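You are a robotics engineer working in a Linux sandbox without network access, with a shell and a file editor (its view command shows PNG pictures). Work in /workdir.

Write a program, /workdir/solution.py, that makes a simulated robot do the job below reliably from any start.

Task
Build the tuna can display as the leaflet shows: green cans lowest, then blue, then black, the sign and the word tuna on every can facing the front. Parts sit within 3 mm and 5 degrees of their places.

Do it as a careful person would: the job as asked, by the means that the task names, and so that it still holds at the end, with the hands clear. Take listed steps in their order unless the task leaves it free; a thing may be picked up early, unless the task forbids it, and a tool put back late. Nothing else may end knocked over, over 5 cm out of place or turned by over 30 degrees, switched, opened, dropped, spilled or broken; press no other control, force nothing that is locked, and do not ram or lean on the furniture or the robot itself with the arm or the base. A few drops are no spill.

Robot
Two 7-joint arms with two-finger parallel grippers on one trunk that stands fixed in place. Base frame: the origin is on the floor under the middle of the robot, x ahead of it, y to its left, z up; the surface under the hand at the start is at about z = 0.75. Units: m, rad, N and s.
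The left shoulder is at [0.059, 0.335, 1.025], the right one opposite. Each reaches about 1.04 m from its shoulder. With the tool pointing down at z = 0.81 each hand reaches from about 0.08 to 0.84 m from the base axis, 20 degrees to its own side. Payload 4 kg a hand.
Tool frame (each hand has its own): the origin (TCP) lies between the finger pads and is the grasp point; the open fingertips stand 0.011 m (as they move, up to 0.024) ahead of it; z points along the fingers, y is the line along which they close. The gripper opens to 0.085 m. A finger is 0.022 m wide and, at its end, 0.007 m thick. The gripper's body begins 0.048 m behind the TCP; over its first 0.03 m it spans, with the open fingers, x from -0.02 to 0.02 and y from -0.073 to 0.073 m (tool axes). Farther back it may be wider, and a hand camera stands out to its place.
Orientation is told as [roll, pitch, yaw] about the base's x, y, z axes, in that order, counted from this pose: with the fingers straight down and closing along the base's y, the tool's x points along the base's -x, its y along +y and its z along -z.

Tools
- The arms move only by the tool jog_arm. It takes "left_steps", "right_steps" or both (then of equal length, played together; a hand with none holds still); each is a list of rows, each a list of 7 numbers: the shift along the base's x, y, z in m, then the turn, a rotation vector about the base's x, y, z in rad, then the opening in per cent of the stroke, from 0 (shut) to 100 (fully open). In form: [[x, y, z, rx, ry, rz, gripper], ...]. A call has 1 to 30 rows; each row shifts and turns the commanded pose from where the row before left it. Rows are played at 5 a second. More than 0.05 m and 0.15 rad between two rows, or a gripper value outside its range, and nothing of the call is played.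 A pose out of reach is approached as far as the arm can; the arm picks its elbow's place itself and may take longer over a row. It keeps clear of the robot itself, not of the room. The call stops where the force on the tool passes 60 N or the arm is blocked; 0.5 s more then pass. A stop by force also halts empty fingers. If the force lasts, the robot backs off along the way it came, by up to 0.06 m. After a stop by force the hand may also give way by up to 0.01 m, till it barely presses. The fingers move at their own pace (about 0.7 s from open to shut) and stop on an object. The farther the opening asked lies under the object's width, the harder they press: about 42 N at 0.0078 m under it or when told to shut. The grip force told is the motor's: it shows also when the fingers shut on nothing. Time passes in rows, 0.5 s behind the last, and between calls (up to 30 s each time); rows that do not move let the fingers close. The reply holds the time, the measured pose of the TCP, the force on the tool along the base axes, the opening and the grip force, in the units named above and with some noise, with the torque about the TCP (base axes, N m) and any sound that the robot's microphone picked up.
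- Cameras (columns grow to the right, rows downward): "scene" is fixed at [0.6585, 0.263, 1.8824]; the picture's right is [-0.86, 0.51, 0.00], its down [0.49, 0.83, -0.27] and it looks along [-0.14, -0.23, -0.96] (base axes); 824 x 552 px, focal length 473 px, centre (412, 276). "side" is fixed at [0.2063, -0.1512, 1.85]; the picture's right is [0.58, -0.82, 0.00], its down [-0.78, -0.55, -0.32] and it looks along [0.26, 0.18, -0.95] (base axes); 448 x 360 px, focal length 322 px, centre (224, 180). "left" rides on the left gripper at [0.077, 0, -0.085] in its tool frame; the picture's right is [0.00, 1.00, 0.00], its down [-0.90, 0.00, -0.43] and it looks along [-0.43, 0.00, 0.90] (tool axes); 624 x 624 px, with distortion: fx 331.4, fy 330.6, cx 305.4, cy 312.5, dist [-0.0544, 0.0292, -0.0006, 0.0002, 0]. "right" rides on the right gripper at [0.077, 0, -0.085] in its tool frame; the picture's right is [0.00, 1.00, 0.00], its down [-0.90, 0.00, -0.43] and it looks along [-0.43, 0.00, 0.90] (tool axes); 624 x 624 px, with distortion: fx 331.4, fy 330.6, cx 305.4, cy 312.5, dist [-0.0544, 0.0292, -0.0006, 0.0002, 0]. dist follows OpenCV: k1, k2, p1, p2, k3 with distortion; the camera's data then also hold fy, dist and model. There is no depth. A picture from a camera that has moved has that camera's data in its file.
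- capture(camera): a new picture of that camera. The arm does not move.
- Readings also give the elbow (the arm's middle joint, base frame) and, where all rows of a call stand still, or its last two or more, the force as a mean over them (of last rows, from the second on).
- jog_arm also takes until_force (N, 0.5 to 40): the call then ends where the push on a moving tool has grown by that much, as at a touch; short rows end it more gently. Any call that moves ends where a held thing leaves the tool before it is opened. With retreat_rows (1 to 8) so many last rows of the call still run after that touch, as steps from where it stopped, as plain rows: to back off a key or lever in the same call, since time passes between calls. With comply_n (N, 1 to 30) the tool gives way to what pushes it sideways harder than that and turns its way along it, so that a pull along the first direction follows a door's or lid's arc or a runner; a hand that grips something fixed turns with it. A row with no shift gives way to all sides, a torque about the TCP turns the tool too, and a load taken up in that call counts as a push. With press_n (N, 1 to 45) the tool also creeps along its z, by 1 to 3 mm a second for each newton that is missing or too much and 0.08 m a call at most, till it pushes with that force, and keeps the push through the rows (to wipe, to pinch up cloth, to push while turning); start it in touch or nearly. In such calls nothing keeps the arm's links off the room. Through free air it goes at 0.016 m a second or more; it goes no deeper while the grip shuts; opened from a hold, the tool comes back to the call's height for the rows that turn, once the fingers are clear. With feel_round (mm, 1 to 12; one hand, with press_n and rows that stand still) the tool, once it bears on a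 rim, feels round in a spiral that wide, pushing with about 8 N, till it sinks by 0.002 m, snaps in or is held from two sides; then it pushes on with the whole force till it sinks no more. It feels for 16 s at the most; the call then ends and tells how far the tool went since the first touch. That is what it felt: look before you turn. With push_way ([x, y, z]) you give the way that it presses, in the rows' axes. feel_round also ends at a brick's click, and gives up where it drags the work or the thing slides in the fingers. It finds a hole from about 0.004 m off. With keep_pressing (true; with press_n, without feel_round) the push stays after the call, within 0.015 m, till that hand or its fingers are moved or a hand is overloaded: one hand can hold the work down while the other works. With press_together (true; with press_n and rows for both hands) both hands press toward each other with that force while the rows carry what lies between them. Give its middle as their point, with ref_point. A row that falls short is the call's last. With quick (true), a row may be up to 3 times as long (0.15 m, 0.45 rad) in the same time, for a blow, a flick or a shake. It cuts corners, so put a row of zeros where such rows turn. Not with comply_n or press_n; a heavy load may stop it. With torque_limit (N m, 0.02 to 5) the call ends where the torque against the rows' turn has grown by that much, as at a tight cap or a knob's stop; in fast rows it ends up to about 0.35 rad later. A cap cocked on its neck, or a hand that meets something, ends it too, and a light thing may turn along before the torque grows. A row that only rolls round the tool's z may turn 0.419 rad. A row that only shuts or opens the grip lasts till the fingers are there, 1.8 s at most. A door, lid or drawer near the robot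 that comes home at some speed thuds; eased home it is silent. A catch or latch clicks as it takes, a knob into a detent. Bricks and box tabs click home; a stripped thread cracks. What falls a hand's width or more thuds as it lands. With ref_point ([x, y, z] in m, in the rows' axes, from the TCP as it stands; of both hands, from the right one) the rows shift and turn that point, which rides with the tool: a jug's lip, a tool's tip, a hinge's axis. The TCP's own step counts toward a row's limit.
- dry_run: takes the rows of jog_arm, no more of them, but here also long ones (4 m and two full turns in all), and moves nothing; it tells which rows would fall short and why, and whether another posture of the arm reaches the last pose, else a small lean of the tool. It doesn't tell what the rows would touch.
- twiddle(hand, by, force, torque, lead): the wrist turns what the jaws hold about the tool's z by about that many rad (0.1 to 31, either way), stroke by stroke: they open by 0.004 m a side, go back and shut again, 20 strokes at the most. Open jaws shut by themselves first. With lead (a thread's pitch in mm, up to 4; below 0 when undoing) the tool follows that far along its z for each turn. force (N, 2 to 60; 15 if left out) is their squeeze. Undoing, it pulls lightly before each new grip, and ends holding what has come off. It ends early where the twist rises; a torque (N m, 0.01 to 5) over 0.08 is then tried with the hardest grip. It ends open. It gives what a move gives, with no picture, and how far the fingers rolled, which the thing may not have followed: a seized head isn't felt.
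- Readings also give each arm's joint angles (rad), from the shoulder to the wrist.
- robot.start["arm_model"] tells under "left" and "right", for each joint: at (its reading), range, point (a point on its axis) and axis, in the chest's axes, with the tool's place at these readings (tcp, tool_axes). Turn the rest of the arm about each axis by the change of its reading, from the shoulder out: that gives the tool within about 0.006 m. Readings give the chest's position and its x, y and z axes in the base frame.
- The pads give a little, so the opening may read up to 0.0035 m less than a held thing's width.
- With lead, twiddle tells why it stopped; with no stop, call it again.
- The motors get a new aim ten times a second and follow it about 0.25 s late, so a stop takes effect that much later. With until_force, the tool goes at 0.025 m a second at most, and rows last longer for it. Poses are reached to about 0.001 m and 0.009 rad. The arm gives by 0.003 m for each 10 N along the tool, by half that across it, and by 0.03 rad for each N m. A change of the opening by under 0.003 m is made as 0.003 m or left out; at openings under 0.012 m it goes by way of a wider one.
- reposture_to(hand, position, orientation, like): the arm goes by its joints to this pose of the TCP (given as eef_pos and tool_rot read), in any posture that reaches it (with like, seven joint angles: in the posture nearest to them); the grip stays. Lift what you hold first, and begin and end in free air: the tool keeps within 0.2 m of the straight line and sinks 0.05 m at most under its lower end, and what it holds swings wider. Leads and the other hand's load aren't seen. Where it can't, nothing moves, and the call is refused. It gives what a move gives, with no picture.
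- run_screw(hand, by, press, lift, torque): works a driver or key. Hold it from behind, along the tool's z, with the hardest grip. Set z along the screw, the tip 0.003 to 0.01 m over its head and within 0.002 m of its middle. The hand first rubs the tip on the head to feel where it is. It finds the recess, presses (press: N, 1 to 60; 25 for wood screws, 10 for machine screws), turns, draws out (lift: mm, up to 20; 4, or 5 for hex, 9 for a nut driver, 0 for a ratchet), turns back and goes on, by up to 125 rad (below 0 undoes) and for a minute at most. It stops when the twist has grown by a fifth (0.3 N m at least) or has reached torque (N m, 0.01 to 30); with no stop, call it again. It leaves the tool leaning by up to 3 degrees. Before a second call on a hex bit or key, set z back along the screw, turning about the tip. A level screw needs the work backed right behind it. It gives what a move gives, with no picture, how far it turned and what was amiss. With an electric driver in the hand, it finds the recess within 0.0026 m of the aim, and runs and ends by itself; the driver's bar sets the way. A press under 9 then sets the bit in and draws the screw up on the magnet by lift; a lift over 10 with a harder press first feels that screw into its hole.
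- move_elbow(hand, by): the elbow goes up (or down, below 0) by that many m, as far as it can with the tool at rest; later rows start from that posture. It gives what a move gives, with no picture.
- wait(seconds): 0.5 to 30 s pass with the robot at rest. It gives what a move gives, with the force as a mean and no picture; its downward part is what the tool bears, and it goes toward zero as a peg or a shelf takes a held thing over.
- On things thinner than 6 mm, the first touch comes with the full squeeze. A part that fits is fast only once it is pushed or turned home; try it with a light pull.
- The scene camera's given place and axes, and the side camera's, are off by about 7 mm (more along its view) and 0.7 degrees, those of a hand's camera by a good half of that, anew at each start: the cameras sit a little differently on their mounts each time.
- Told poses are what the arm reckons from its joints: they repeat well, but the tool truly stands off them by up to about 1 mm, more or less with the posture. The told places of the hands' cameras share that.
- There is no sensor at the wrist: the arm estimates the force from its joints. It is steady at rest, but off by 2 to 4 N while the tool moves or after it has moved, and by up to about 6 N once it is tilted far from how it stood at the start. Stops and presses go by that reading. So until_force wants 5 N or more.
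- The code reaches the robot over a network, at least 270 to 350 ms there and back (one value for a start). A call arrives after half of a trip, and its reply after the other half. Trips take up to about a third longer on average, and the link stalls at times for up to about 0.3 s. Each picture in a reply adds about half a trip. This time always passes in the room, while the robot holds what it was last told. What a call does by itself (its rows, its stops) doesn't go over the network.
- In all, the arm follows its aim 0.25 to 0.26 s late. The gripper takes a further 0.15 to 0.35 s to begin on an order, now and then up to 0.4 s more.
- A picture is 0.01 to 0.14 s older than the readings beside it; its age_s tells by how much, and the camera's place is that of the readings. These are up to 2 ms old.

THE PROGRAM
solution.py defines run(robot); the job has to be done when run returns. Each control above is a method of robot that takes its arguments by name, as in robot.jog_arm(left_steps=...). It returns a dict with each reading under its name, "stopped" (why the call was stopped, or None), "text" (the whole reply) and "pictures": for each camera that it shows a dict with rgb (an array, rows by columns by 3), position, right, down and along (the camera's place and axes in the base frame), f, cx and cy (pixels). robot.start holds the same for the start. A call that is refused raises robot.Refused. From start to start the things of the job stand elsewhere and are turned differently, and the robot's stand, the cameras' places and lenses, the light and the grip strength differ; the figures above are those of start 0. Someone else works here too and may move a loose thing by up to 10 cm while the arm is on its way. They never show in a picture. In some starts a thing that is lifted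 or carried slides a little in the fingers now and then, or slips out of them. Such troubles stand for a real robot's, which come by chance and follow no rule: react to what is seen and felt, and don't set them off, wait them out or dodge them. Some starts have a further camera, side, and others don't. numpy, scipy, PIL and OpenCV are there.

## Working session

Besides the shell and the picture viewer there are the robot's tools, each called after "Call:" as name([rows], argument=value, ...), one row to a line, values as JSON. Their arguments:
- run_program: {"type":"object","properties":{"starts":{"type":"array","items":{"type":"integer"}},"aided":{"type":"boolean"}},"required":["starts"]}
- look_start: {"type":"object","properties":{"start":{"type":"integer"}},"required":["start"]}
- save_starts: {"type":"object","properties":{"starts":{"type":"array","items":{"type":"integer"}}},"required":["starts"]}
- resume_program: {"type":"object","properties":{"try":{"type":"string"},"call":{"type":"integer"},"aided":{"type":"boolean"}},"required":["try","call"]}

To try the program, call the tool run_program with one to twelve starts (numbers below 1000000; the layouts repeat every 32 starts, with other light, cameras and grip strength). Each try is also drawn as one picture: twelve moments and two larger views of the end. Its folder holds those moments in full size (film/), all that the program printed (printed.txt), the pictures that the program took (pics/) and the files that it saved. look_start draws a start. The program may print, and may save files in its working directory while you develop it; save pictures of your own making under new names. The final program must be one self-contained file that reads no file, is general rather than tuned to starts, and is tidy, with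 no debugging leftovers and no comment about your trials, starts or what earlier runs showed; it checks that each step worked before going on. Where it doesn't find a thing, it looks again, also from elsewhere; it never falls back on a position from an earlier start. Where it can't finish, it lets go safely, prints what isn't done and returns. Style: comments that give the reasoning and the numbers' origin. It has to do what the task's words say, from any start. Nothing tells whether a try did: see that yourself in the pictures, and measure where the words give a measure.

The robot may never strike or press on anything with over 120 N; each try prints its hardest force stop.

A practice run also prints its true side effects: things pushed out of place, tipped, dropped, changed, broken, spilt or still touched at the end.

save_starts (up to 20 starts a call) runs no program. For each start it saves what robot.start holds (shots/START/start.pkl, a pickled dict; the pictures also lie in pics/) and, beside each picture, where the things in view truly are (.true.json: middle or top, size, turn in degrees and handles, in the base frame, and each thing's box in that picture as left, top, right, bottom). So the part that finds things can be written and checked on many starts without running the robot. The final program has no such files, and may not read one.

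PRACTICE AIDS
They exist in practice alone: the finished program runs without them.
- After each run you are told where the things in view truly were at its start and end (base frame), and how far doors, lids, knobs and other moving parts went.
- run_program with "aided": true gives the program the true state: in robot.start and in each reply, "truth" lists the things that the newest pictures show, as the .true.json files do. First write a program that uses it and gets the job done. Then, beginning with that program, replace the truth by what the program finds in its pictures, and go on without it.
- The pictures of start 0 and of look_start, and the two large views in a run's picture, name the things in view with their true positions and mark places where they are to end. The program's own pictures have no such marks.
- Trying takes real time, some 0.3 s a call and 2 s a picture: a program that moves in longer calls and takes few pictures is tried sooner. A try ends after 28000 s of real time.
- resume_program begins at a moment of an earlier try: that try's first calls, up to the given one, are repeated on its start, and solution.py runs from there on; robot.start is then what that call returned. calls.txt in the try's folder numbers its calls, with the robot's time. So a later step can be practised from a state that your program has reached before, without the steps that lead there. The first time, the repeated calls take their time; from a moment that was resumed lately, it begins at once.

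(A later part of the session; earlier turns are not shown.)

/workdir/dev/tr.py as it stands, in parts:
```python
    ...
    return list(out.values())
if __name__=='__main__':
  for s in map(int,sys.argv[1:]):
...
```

Call:
run_program(starts=[0], aided=true)

```text
start 0: the program ran to its end; ended at 51 s after 38 calls; force stops 0; side effects: none; picture: runs/002_start0/film.png
truly, at the start (base frame, m): display base middle [0.558, 0.018, 0.772], turned -96.0 degrees; display post middle [0.718, -0.433, 0.756], turned -101.0 degrees; small sweet corn can middle [0.508, 0.219, 0.769], turned -64.0 degrees; small sweet corn can middle [0.533, 0.336, 0.769], turned -112.0 degrees; small sweet corn can middle [0.61, 0.234, 0.769], turned -121.0 degrees; small sweet corn can middle [0.637, 0.336, 0.769], turned -93.0 degrees; long shelf middle [0.748, 0.364, 0.755], turned -89.0 degrees; small spring water can middle [0.524, -0.197, 0.769], turned 173.0 degrees; small spring water can middle [0.501, -0.27, 0.769], turned 3.0 degrees; small spring water can middle [0.519, -0.391, 0.769], turned -41.0 degrees; short shelf middle [0.729, -0.31, 0.755], turned -90.0 degrees; small hot pepper can middle [0.615, -0.208, 0.769], turned -54.0 degrees; small hot pepper can middle [0.607, -0.328, 0.769], turned -100.0 degrees; display sign middle [0.82, -0.295, 0.775], turned -85.0 degrees; leaflet middle [0.766, 0.01, 0.883], turned -90.0 degrees
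truly, at the end (base frame, m): display base middle [0.558, 0.018, 0.772], turned -96.0 degrees; display post middle [0.718, -0.433, 0.756], turned -101.0 degrees; small sweet corn can middle [0.508, 0.219, 0.769], turned -64.0 degrees; small sweet corn can middle [0.533, 0.336, 0.769], turned -112.0 degrees; small sweet corn can middle [0.61, 0.234, 0.769], turned -121.0 degrees; small sweet corn can middle [0.637, 0.336, 0.769], turned -93.0 degrees; long shelf middle [0.748, 0.364, 0.755], turned -89.0 degrees; small spring water can middle [0.524, -0.197, 0.769], turned 173.0 degrees; small spring water can middle [0.501, -0.27, 0.769], turned 3.0 degrees; small spring water can middle [0.519, -0.391, 0.769], turned -41.0 degrees; short shelf middle [0.729, -0.31, 0.755], turned -90.0 degrees; small hot pepper can middle [0.615, -0.208, 0.769], turned -54.0 degrees; small hot pepper can middle [0.566, -0.276, 0.769], turned -99.0 degrees; display sign middle [0.82, -0.295, 0.775], turned -85.0 degrees; leaflet middle [0.766, 0.01, 0.883], turned -90.0 degrees; corn wheel middle [0.357, 0.678, 0.767], turned 104.0 degrees
4, 1.744, 1.332, 0.738, 1.607] F [0.3, 1.3, -0.1] op 0.0852
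right t 13.4 to [0.61 0.13 0.9 ] err [-0.2  0.7 -1.1] [-0.17  0.17 -0.15] None [] [0.611, 0.948, -0.646, 1.3, 1.422, 1.061, 1.395] F [0.2, -0.5, -1.8] op 0.0852
right t 16.1 to [0.61 0.01 0.9 ] err [ 0.   0.7 -1. ] [-0.    0.12  0.11] None [] [0.391, 0.78, -0.635, 1.67, 1.529, 0.888, 1.248] F [0.6, 0.8, -1.4] op 0.0852
right t 18.2 to [ 0.61 -0.11  0.9 ] err [-0.3  0.7 -1. ] [-0.    0.12  0.11] None [] [0.148, 0.649, -0.611, 1.936, 1.702, 0.702, 1.143] F [0.0, 1.1, -0.1] op 0.0852
right t 21.6 to [0.55 0.   0.95] err [-0.2  0.6 -0.3] [ 0.    0.   -0.11] None [] [0.209, 0.93, -0.983, 1.042, 0.733, 1.489, 2.124] F [0.7, 1.4, -1.5] op 0.0852
right t 23.1 to [0.55  0.018 0.86 ] err [ 0.  -0.2 -1.2] [-0.11  0.   -0.11] None [] [0.239, 1.033, -0.92, 1.134, 0.785, 1.314, 2.058] F [1.2, 0.7, -1.1] op 0.0852
right t 24.8 to [0.59  0.018 0.83 ] err [-0.3  0.1 -1.1] [-0.11  0.11 -0.11] None [] [0.258, 1.127, -0.89, 0.991, 0.808, 1.33, 2.147] F [0.3, 0.5, -1.0] op 0.0852
right t 26.9 to [0.55  0.018 0.92 ] err [ 0.   0.1 -0.8] [ 0.22 -0.23  0.04] None [] [0.365, 1.199, -0.942, 0.471, 0.611, 1.894, 2.351] F [0.6, -0.3, 1.3] op 0.0852
right t 29.9 to [ 0.55 -0.3   0.92] err [-0.5 -0.6 -0.8] [0.11 0.   0.11] None [] [-0.511, 0.78, -1.033, 1.524, 0.693, 1.237, 2.519] F [0.0, -0.8, 0.6] op 0.0852
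right t 33.0 to [ 0.5  -0.27  0.84] err [-0.3 -0.4 -1. ] [-0.1   0.09  0.06] None [] [-0.363, 0.599, -0.771, 2.321, 1.927, 0.541, 1.107] F [-0.2, 1.6, 0.3] op 0.0852
right t 35.7 to [ 0.6  -0.33  0.84] err [-0.6 -0.4 -0.6] [0.32 0.41 0.23] None [] [-0.613, 0.85, -0.988, 1.834, 1.216, 0.738, 2.145] F [1.6, 0.0, -0.8] op 0.0852
right t 38.2 to [ 0.72 -0.32  0.85] err [-0.1 -0.7 -0.4] [ 0.12  0.23 -0.23] None [] [-0.271, 1.185, -0.988, 0.805, 0.888, 1.466, 2.759] F [-0.1, 0.4, -1.4] op 0.0852
right t 40.4 to [ 0.75 -0.32  0.85] err [-0.1 -0.9 -0.5] [-0.26 -0.1  -0.12] None [] [-0.435, 1.026, -0.941, 1.367, 1.182, 0.834, 2.36] F [0.1, -0.1, 0.1] op 0.0852
right t 42.7 to [ 0.72 -0.43  0.87] err [-0.6 -0.5 -0.3] [-0.11 -0.17 -0.11] None [] [-0.412, 1.175, -0.99, 0.74, 0.887, 1.51, 2.953] F [0.5, 0.4, -0.8] op 0.0852
left t 46.6 to [0.73  0.364 0.86 ] err [-0.1  0.6  0.8] [0. 0. 0.] None [] [-0.176, 1.077, -0.41, 0.73, 0.365, 1.384, 3.044] F [0.4, -0.1, -2.5] op 0.0852
left t 49.9 to [0.5  0.3  0.85] err [-0.4  0.4  1.5] [-0.25 -0.19 -0.26] None [] [0.342, 0.417, 0.321, 2.356, 0.586, -0.169, 2.457] F [0.3, 1.7, -2.6] op 0.0852
```

```bash
cd /workdir; ls -R runs/002_start0 | head -80; head -c 9000 runs/002_start0/printed.txt; cat runs/002_start0/calls.txt | head -20
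```

```text
runs/002_start0:
a0.pkl
a1.pkl
a2.pkl
a3.pkl
a4.pkl
a5.pkl
a6.pkl
base1.pkl
base2.pkl
base3.pkl
calls.txt
cans1.pkl
cans2.pkl
cans3.pkl
film
film.png
lcans.pkl
lshelf.pkl
pics
post1.pkl
printed.txt
shelf1.pkl
sign1.pkl
solution.py

runs/002_start0/film:
00_0s.png
01_7s.png
02_13s.png
03_13s.png
04_18s.png
05_25s.png
06_30s.png
07_36s.png
08_43s.png
09_43s.png
10_50s.png
11_51s.png

runs/002_start0/pics:
000_left.json
000_left.png
000_right.json
000_right.png
000_scene.json
000_scene.png
000_side.json
000_side.png
003_right.json
003_right.png
006_right.json
006_right.png
008_right.json
008_right.png
010_right.json
010_right.png
013_right.json
013_right.png
015_right.json
015_right.png
017_right.json
017_right.png
021_right.json
021_right.png
024_right.json
024_right.png
026_right.json
026_right.png
029_right.json
029_right.png
031_right.json
031_right.png
034_right.json
034_right.png
036_right.json
036_right.png
038_right.json
038_right.png
041_right.json
[{'name': 'display base', 'centre': [0.558, 0.018, 0.772], 'size': [0.27, 0.116, 0.044], 'yaw': -96.0, 'tilt': 0, 'foot_top_z': [0.75, 0.794]}, {'name': 'display post', 'centre': [0.718, -0.433, 0.756], 'size': [0.03, 0.012, 0.164], 'yaw': -101.0, 'tilt': 90, 'foot_top_z': [0.75, 0.762]}, {'name': 'small sweet corn can', 'centre': [0.508, 0.219, 0.769], 'size': [0.053, 0.053, 0.038], 'yaw': -64.0, 'tilt': 0, 'foot_top_z': [0.75, 0.788]}, {'name': 'small sweet corn can', 'centre': [0.533, 0.336, 0.769], 'size': [0.053, 0.053, 0.038], 'yaw': -112.0, 'tilt': 0, 'foot_top_z': [0.75, 0.788]}, {'name': 'small sweet corn can', 'centre': [0.61, 0.234, 0.769], 'size': [0.053, 0.053, 0.038], 'yaw': -121.0, 'tilt': 0, 'foot_top_z': [0.75, 0.788]}, {'name': 'small sweet corn can', 'centre': [0.637, 0.336, 0.769], 'size':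 [0.053, 0.053, 0.038], 'yaw': -93.0, 'tilt': 0, 'foot_top_z': [0.75, 0.788]}, {'name': 'long shelf', 'centre': [0.748, 0.364, 0.755], 'size': [0.185, 0.094, 0.011], 'yaw': -89.0, 'tilt': 0, 'foot_top_z': [0.75, 0.761]}, {'name': 'small spring water can', 'centre': [0.524, -0.197, 0.769], 'size': [0.053, 0.053, 0.038], 'yaw': 173.0, 'tilt': 0, 'foot_top_z': [0.75, 0.788]}, {'name': 'small spring water can', 'centre': [0.501, -0.27, 0.769], 'size': [0.053, 0.053, 0.038], 'yaw': 3.0, 'tilt': 0, 'foot_top_z': [0.75, 0.788]}, {'name': 'small spring water can', 'centre': [0.519, -0.391, 0.769], 'size': [0.053, 0.053, 0.038], 'yaw': -41.0, 'tilt': 0, 'foot_top_z': [0.75, 0.788]}, {'name': 'short shelf', 'centre': [0.729, -0.31, 0.755], 'size': [0.125, 0.094, 0.011], 'yaw': -90.0, 'tilt': 0, 'foot_top_z': [0.75, 0.761]}, {'name': 'small hot pepper can', 'centre': [0.615, -0.208, 0.769], 'size': [0.053, 0.053, 0.038], 'yaw': -54.0, 'tilt': 0, 'foot_top_z': [0.75, 0.788]}, {'name': 'small hot pepper can', 'centre': [0.607, -0.328, 0.769], 'size': [0.053, 0.053, 0.038], 'yaw': -100.0, 'tilt': 0, 'foot_top_z': [0.75, 0.788]}, {'name': 'display sign', 'centre': [0.82, -0.295, 0.775], 'size': [0.13, 0.024, 0.05], 'yaw': -85.0, 'tilt': 0, 'foot_top_z': [0.75, 0.8]}, {'name': 'leaflet', 'centre': [0.766, 0.01, 0.883], 'size': [0.42, 0.193, 0.265], 'yaw': -90.0, 'tilt': 0, 'foot_top_z': [0.75, 1.015]}]
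left t 2.1 to [0.45 0.35 1.05] err [ 0.1 -0.8 -0.3] [0. 0. 0.] None [] [-0.443, 0.243, -0.497, 1.6, 0.119, 1.328, 3.07] F [0.4, -0.7, -2.1] op 0.0852
t: 2.1
left_eef_pos: [0.4501, 0.3492, 1.0497]
left_tool_rot: [0.0, 0.0, 0.0]
left_contact_force: [0.4, -0.7, -2.1]
left_moment: [0.3, 0.01, 0.2]
left_opening: 0.0852
left_gripper_force: 0.1
left_joint angles: [-0.443, 0.243, -0.497, 1.6, 0.119, 1.328, 3.07]
left_elbow: [0.1461, 0.378, 1.4339]
right_eef_pos: [0.489, -0.2376, 1.0347]
right_tool_rot: [0.0, -0.002, 0.0]
right_contact_force: [-0.4, -0.6, -0.4]
right_moment: [-0.01, -0.01, 0.02]
right_opening: 0.0852
right_gripper_force: 0.0
right_joint angles: [-0.466, 0.545, -1.114, 1.477, 0.49, 1.421, 2.48]
right_elbow: [0.2469, -0.434, 1.3881]
left joints allow a turn about the tool's z of: [0.0, -6.283]
chest position: [-0.0001, -0.0002, 1.0248]
chest axes: [[1.0, 0.0, 0.0], [0.0, 1.0, 0.0], [0.0, 0.0, 1.0]]
right t 4.5 to [0.55 0.01 1.03] err [-0.5  0.6 -0.1] [ 0.08  0.19 -0.21] None [] [0.403, 0.515, -0.735, 1.684, 1.285, 1.021, 1.415] F [0.1, -0.4, 0.0] op 0.0852
taken
dict_keys(['stopped', 'text', 'taken', 'truth', 'pictures'])
right t 6.7 to [0.64 0.13 0.99] err [-0.1  0.1 -1.2] [-0.17  0.29 -0.04] None [] [0.586, 0.885, -0.691, 1.105, 1.288, 1.152, 1.669] F [0.4, 0.2, -1.7] op 0.0852
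right t 8.8 to [0.64 0.01 0.99] err [-0.2 -0.1  0.5] [0.09 0.12 0.19] None [] [0.316, 0.7, -0.728, 1.489, 1.316, 0.965, 1.581] F [-0.6, -0.3, -1.2] op 0.0852
right t 10.7 to [ 0.64 -0.11  0.99] err [-0.6  0.6  0.1] [0.09 0.12 0.25] None [] [0.044, 0.55, -0.724, 1.744, 1.332, 0.738, 1.607] F [0.3, 1.3, -0.1] op 0.0852
right t 13.4 to [0.61 0.13 0.9 ] err [-0.2  0.7 -1.1] [-0.17  0.17 -0.15] None [] [0.611, 0.948, -0.646, 1.3, 1.422, 1.061, 1.395] F [0.2, -0.5, -1.8] op 0.0852
right t 16.1 to [0.61 0.01 0.9 ] err [ 0.   0.7 -1. ] [-0.    0.12  0.11] None [] [0.391, 0.78, -0.635, 1.67, 1.529, 0.888, 1.248] F [0.6, 0.8, -1.4] op 0.0852
right t 18.2 to [ 0.61 -0.11  0.9 ] err [-0.3  0.7 -1. ] [-0.    0.12  0.11] None [] [0.148, 0.649, -0.611, 1.936, 1.702, 0.702, 1.143] F [0.0, 1.1, -0.1] op 0.0852
right t 21.6 to [0.55 0.   0.95] err [-0.2  0.6 -0.3] [ 0.    0.   -0.11] None [] [0.209, 0.93, -0.983, 1.042, 0.733, 1.489, 2.124] F [0.7, 1.4, -1.5] op 0.0852
right t 23.1 to [0.55  0.018 0.86 ] err [ 0.  -0.2 -1.2] [-0.11  0.   -0.11] None [] [0.239, 1.033, -0.92, 1.134, 0.785, 1.314, 2.058] F [1.2, 0.7, -1.1] op 0.0852
right t 24.8 to [0.59  0.018 0.83 ] err [-0.3  0.1 -1.1] [-0.11  0.11 -0.11] None [] [0.258, 1.127, -0.89, 0.991, 0.808, 1.33, 2.147] F [0.3, 0.5, -1.0] op 0.0852
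right t 26.9 to [0.55  0.018 0.92 ] err [ 0.   0.1 -0.8] [ 0.22 -0.23  0.04] None [] [0.365, 1.199, -0.942, 0.471, 0.611, 1.894, 2.351] F [0.6, -0.3, 1.3] op 0.0852
right t 29.9 to [ 0.55 -0.3   0.92] err [-0.5 -0.6 -0.8] [0.11 0.   0.11] None [] [-0.511, 0.78, -1.033, 1.524, 0.693, 1.237, 2.519] F [0.0, -0.8, 0.6] op 0.0852
right t 33.0 to [ 0.5  -0.27  0.84] err [-0.3 -0.4 -1. ] [-0.1   0.09  0.06] None [] [-0.363, 0.599, -0.771, 2.321, 1.927, 0.541, 1.107] F [-0.2, 1.6, 0.3] op 0.0852
right t 35.7 to [ 0.6  -0.33  0.84] err [-0.6 -0.4 -0.6] [0.32 0.41 0.23] None [] [-0.613, 0.85, -0.988, 1.834, 1.216, 0.738, 2.145] F [1.6, 0.0, -0.8] op 0.0852
right t 38.2 to [ 0.72 -0.32  0.85] err [-0.1 -0.7 -0.4] [ 0.12  0.23 -0.23] None [] [-0.271, 1.185, -0.988, 0.805, 0.888, 1.466, 2.759] F [-0.1, 0.4, -1.4] op 0.0852
right t 40.4 to [ 0.75 -0.32  0.85] err [-0.1 -0.9 -0.5] [-0.26 -0.1  -0.12] None [] [-0.435, 1.026, -0.941, 1.367, 1.182, 0.834, 2.36] F [0.1, -0.1, 0.1] op 0.0852
right t 42.7 to [ 0.72 -0.43  0.87] err [-0.6 -0.5 -0.3] [-0.11 -0.17 -0.11] None [] [-0.412, 1.175, -0.99, 0.74, 0.887, 1.51, 2.953] F [0.5, 0.4, -0.8] op 0.0852
left t 46.6 to [0.73  0.364 0.86 ] err [-0.1  0.6  0.8] [0. 0. 0.] None [] [-0.176, 1.077, -0.41, 0.73, 0.365, 1.384, 3.044] F [0.4, -0.1, -2.5] op 0.0852
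left t 49.9 to [0.5  0.3  0.85] err [-0.4  0.4  1.5] [-0.25 -0.19 -0.26] None [] [0.342, 0.417, 0.321, 2.356, 0.586, -0.169, 2.457] F [0.3, 1.7, -2.6] op 0.0852
1 2.1 s jog_arm
2 4.5 s jog_arm
3 4.8 s capture
4 6.7 s jog_arm
5 7.0 s capture
6 8.8 s jog_arm
7 9.1 s capture
8 10.7 s jog_arm
9 11.0 s capture
10 13.4 s jog_arm
11 13.8 s capture
12 16.1 s jog_arm
13 16.4 s capture
14 18.2 s jog_arm
15 18.5 s capture
16 21.6 s jog_arm
17 23.1 s jog_arm
18 23.4 s capture
19 24.8 s jog_arm
20 25.1 s capture
```

View /workdir/runs/002_start0/film.png

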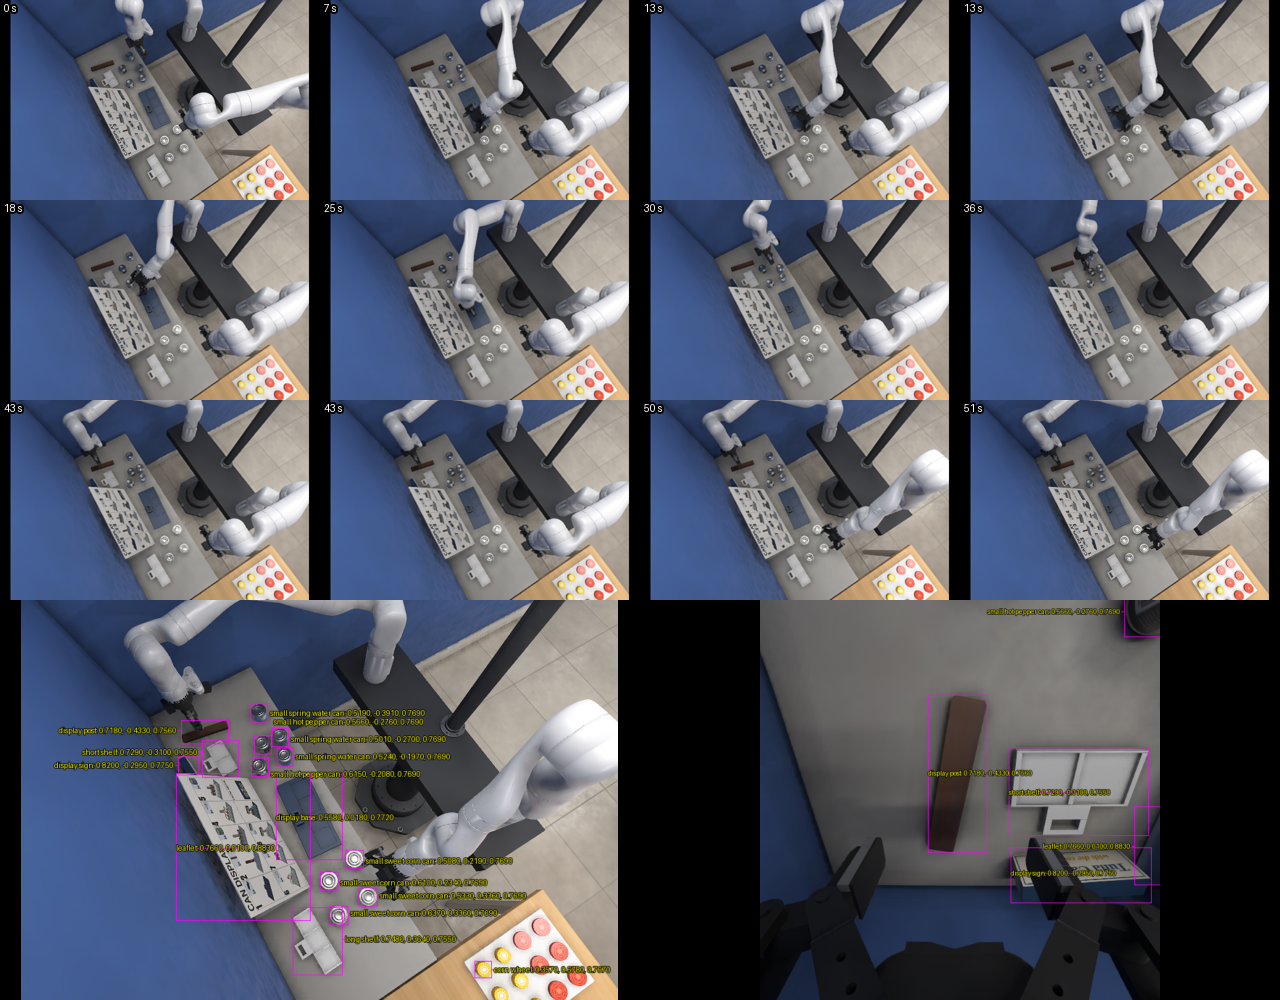

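```bash
cd /workdir; cat > dev/mont.py <<'E'
import sys,pickle,numpy as np,cv2
from PIL import Image
def load(f):
    if f.endswith('.pkl'):
        d=pickle.load(open(f,'rb')); return list(d['pictures'].values())[0]['rgb']
    return np.array(Image.open(f).convert('RGB'))
def mont(ims,cols,out,scale=1):
    ims=[cv2.resize(i,None,fx=scale,fy=scale,interpolation=cv2.INTER_CUBIC if scale>1 else cv2.INTER_AREA) if scale!=1 else i for i in ims]
    h=max(i.shape[0] for i in ims);w=max(i.shape[1] for i in ims)
    rows=(len(ims)+cols-1)//cols
    W=np.zeros((h*rows,w*cols,3),np.uint8)
    for k,i in enumerate(ims):
        if i.ndim==2:i=np.dstack([i]*3)
        W[(k//cols)*h:(k//cols)*h+i.shape[0],(k%cols)*w:(k%cols)*w+i.shape[1]]=i
    Image.fromarray(W).save(out)
if __name__=='__main__':
    out,cols,scale=sys.argv[1],int(sys.argv[2]),float(sys.argv[3])
    ims=[]
    for f in sys.argv[4:]:
        i=load(f)
        if i.shape[0]==624: i=np.ascontiguousarray(i[::-1,::-1])
        i=i.copy(); cv2.putText(i,f.split('/')[-1],(5,20),0,0.6,(255,255,0),1); ims.append(i)
    mont(ims,cols,out,scale)
E
R=runs/002_start0; python3 dev/mont.py dev/m1.png 1 2 $R/a0.pkl;  python3 dev/mont.py dev/m2.png 3 1 $R/a[1-6].pkl; python3 dev/mont.py dev/m3.png 3 1 $R/base?.pkl $R/cans?.pkl; python3 dev/mont.py dev/m4.png 3 1 $R/{shelf1,sign1,post1,lshelf,lcans}.pkl
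```

```text
(no output)
```

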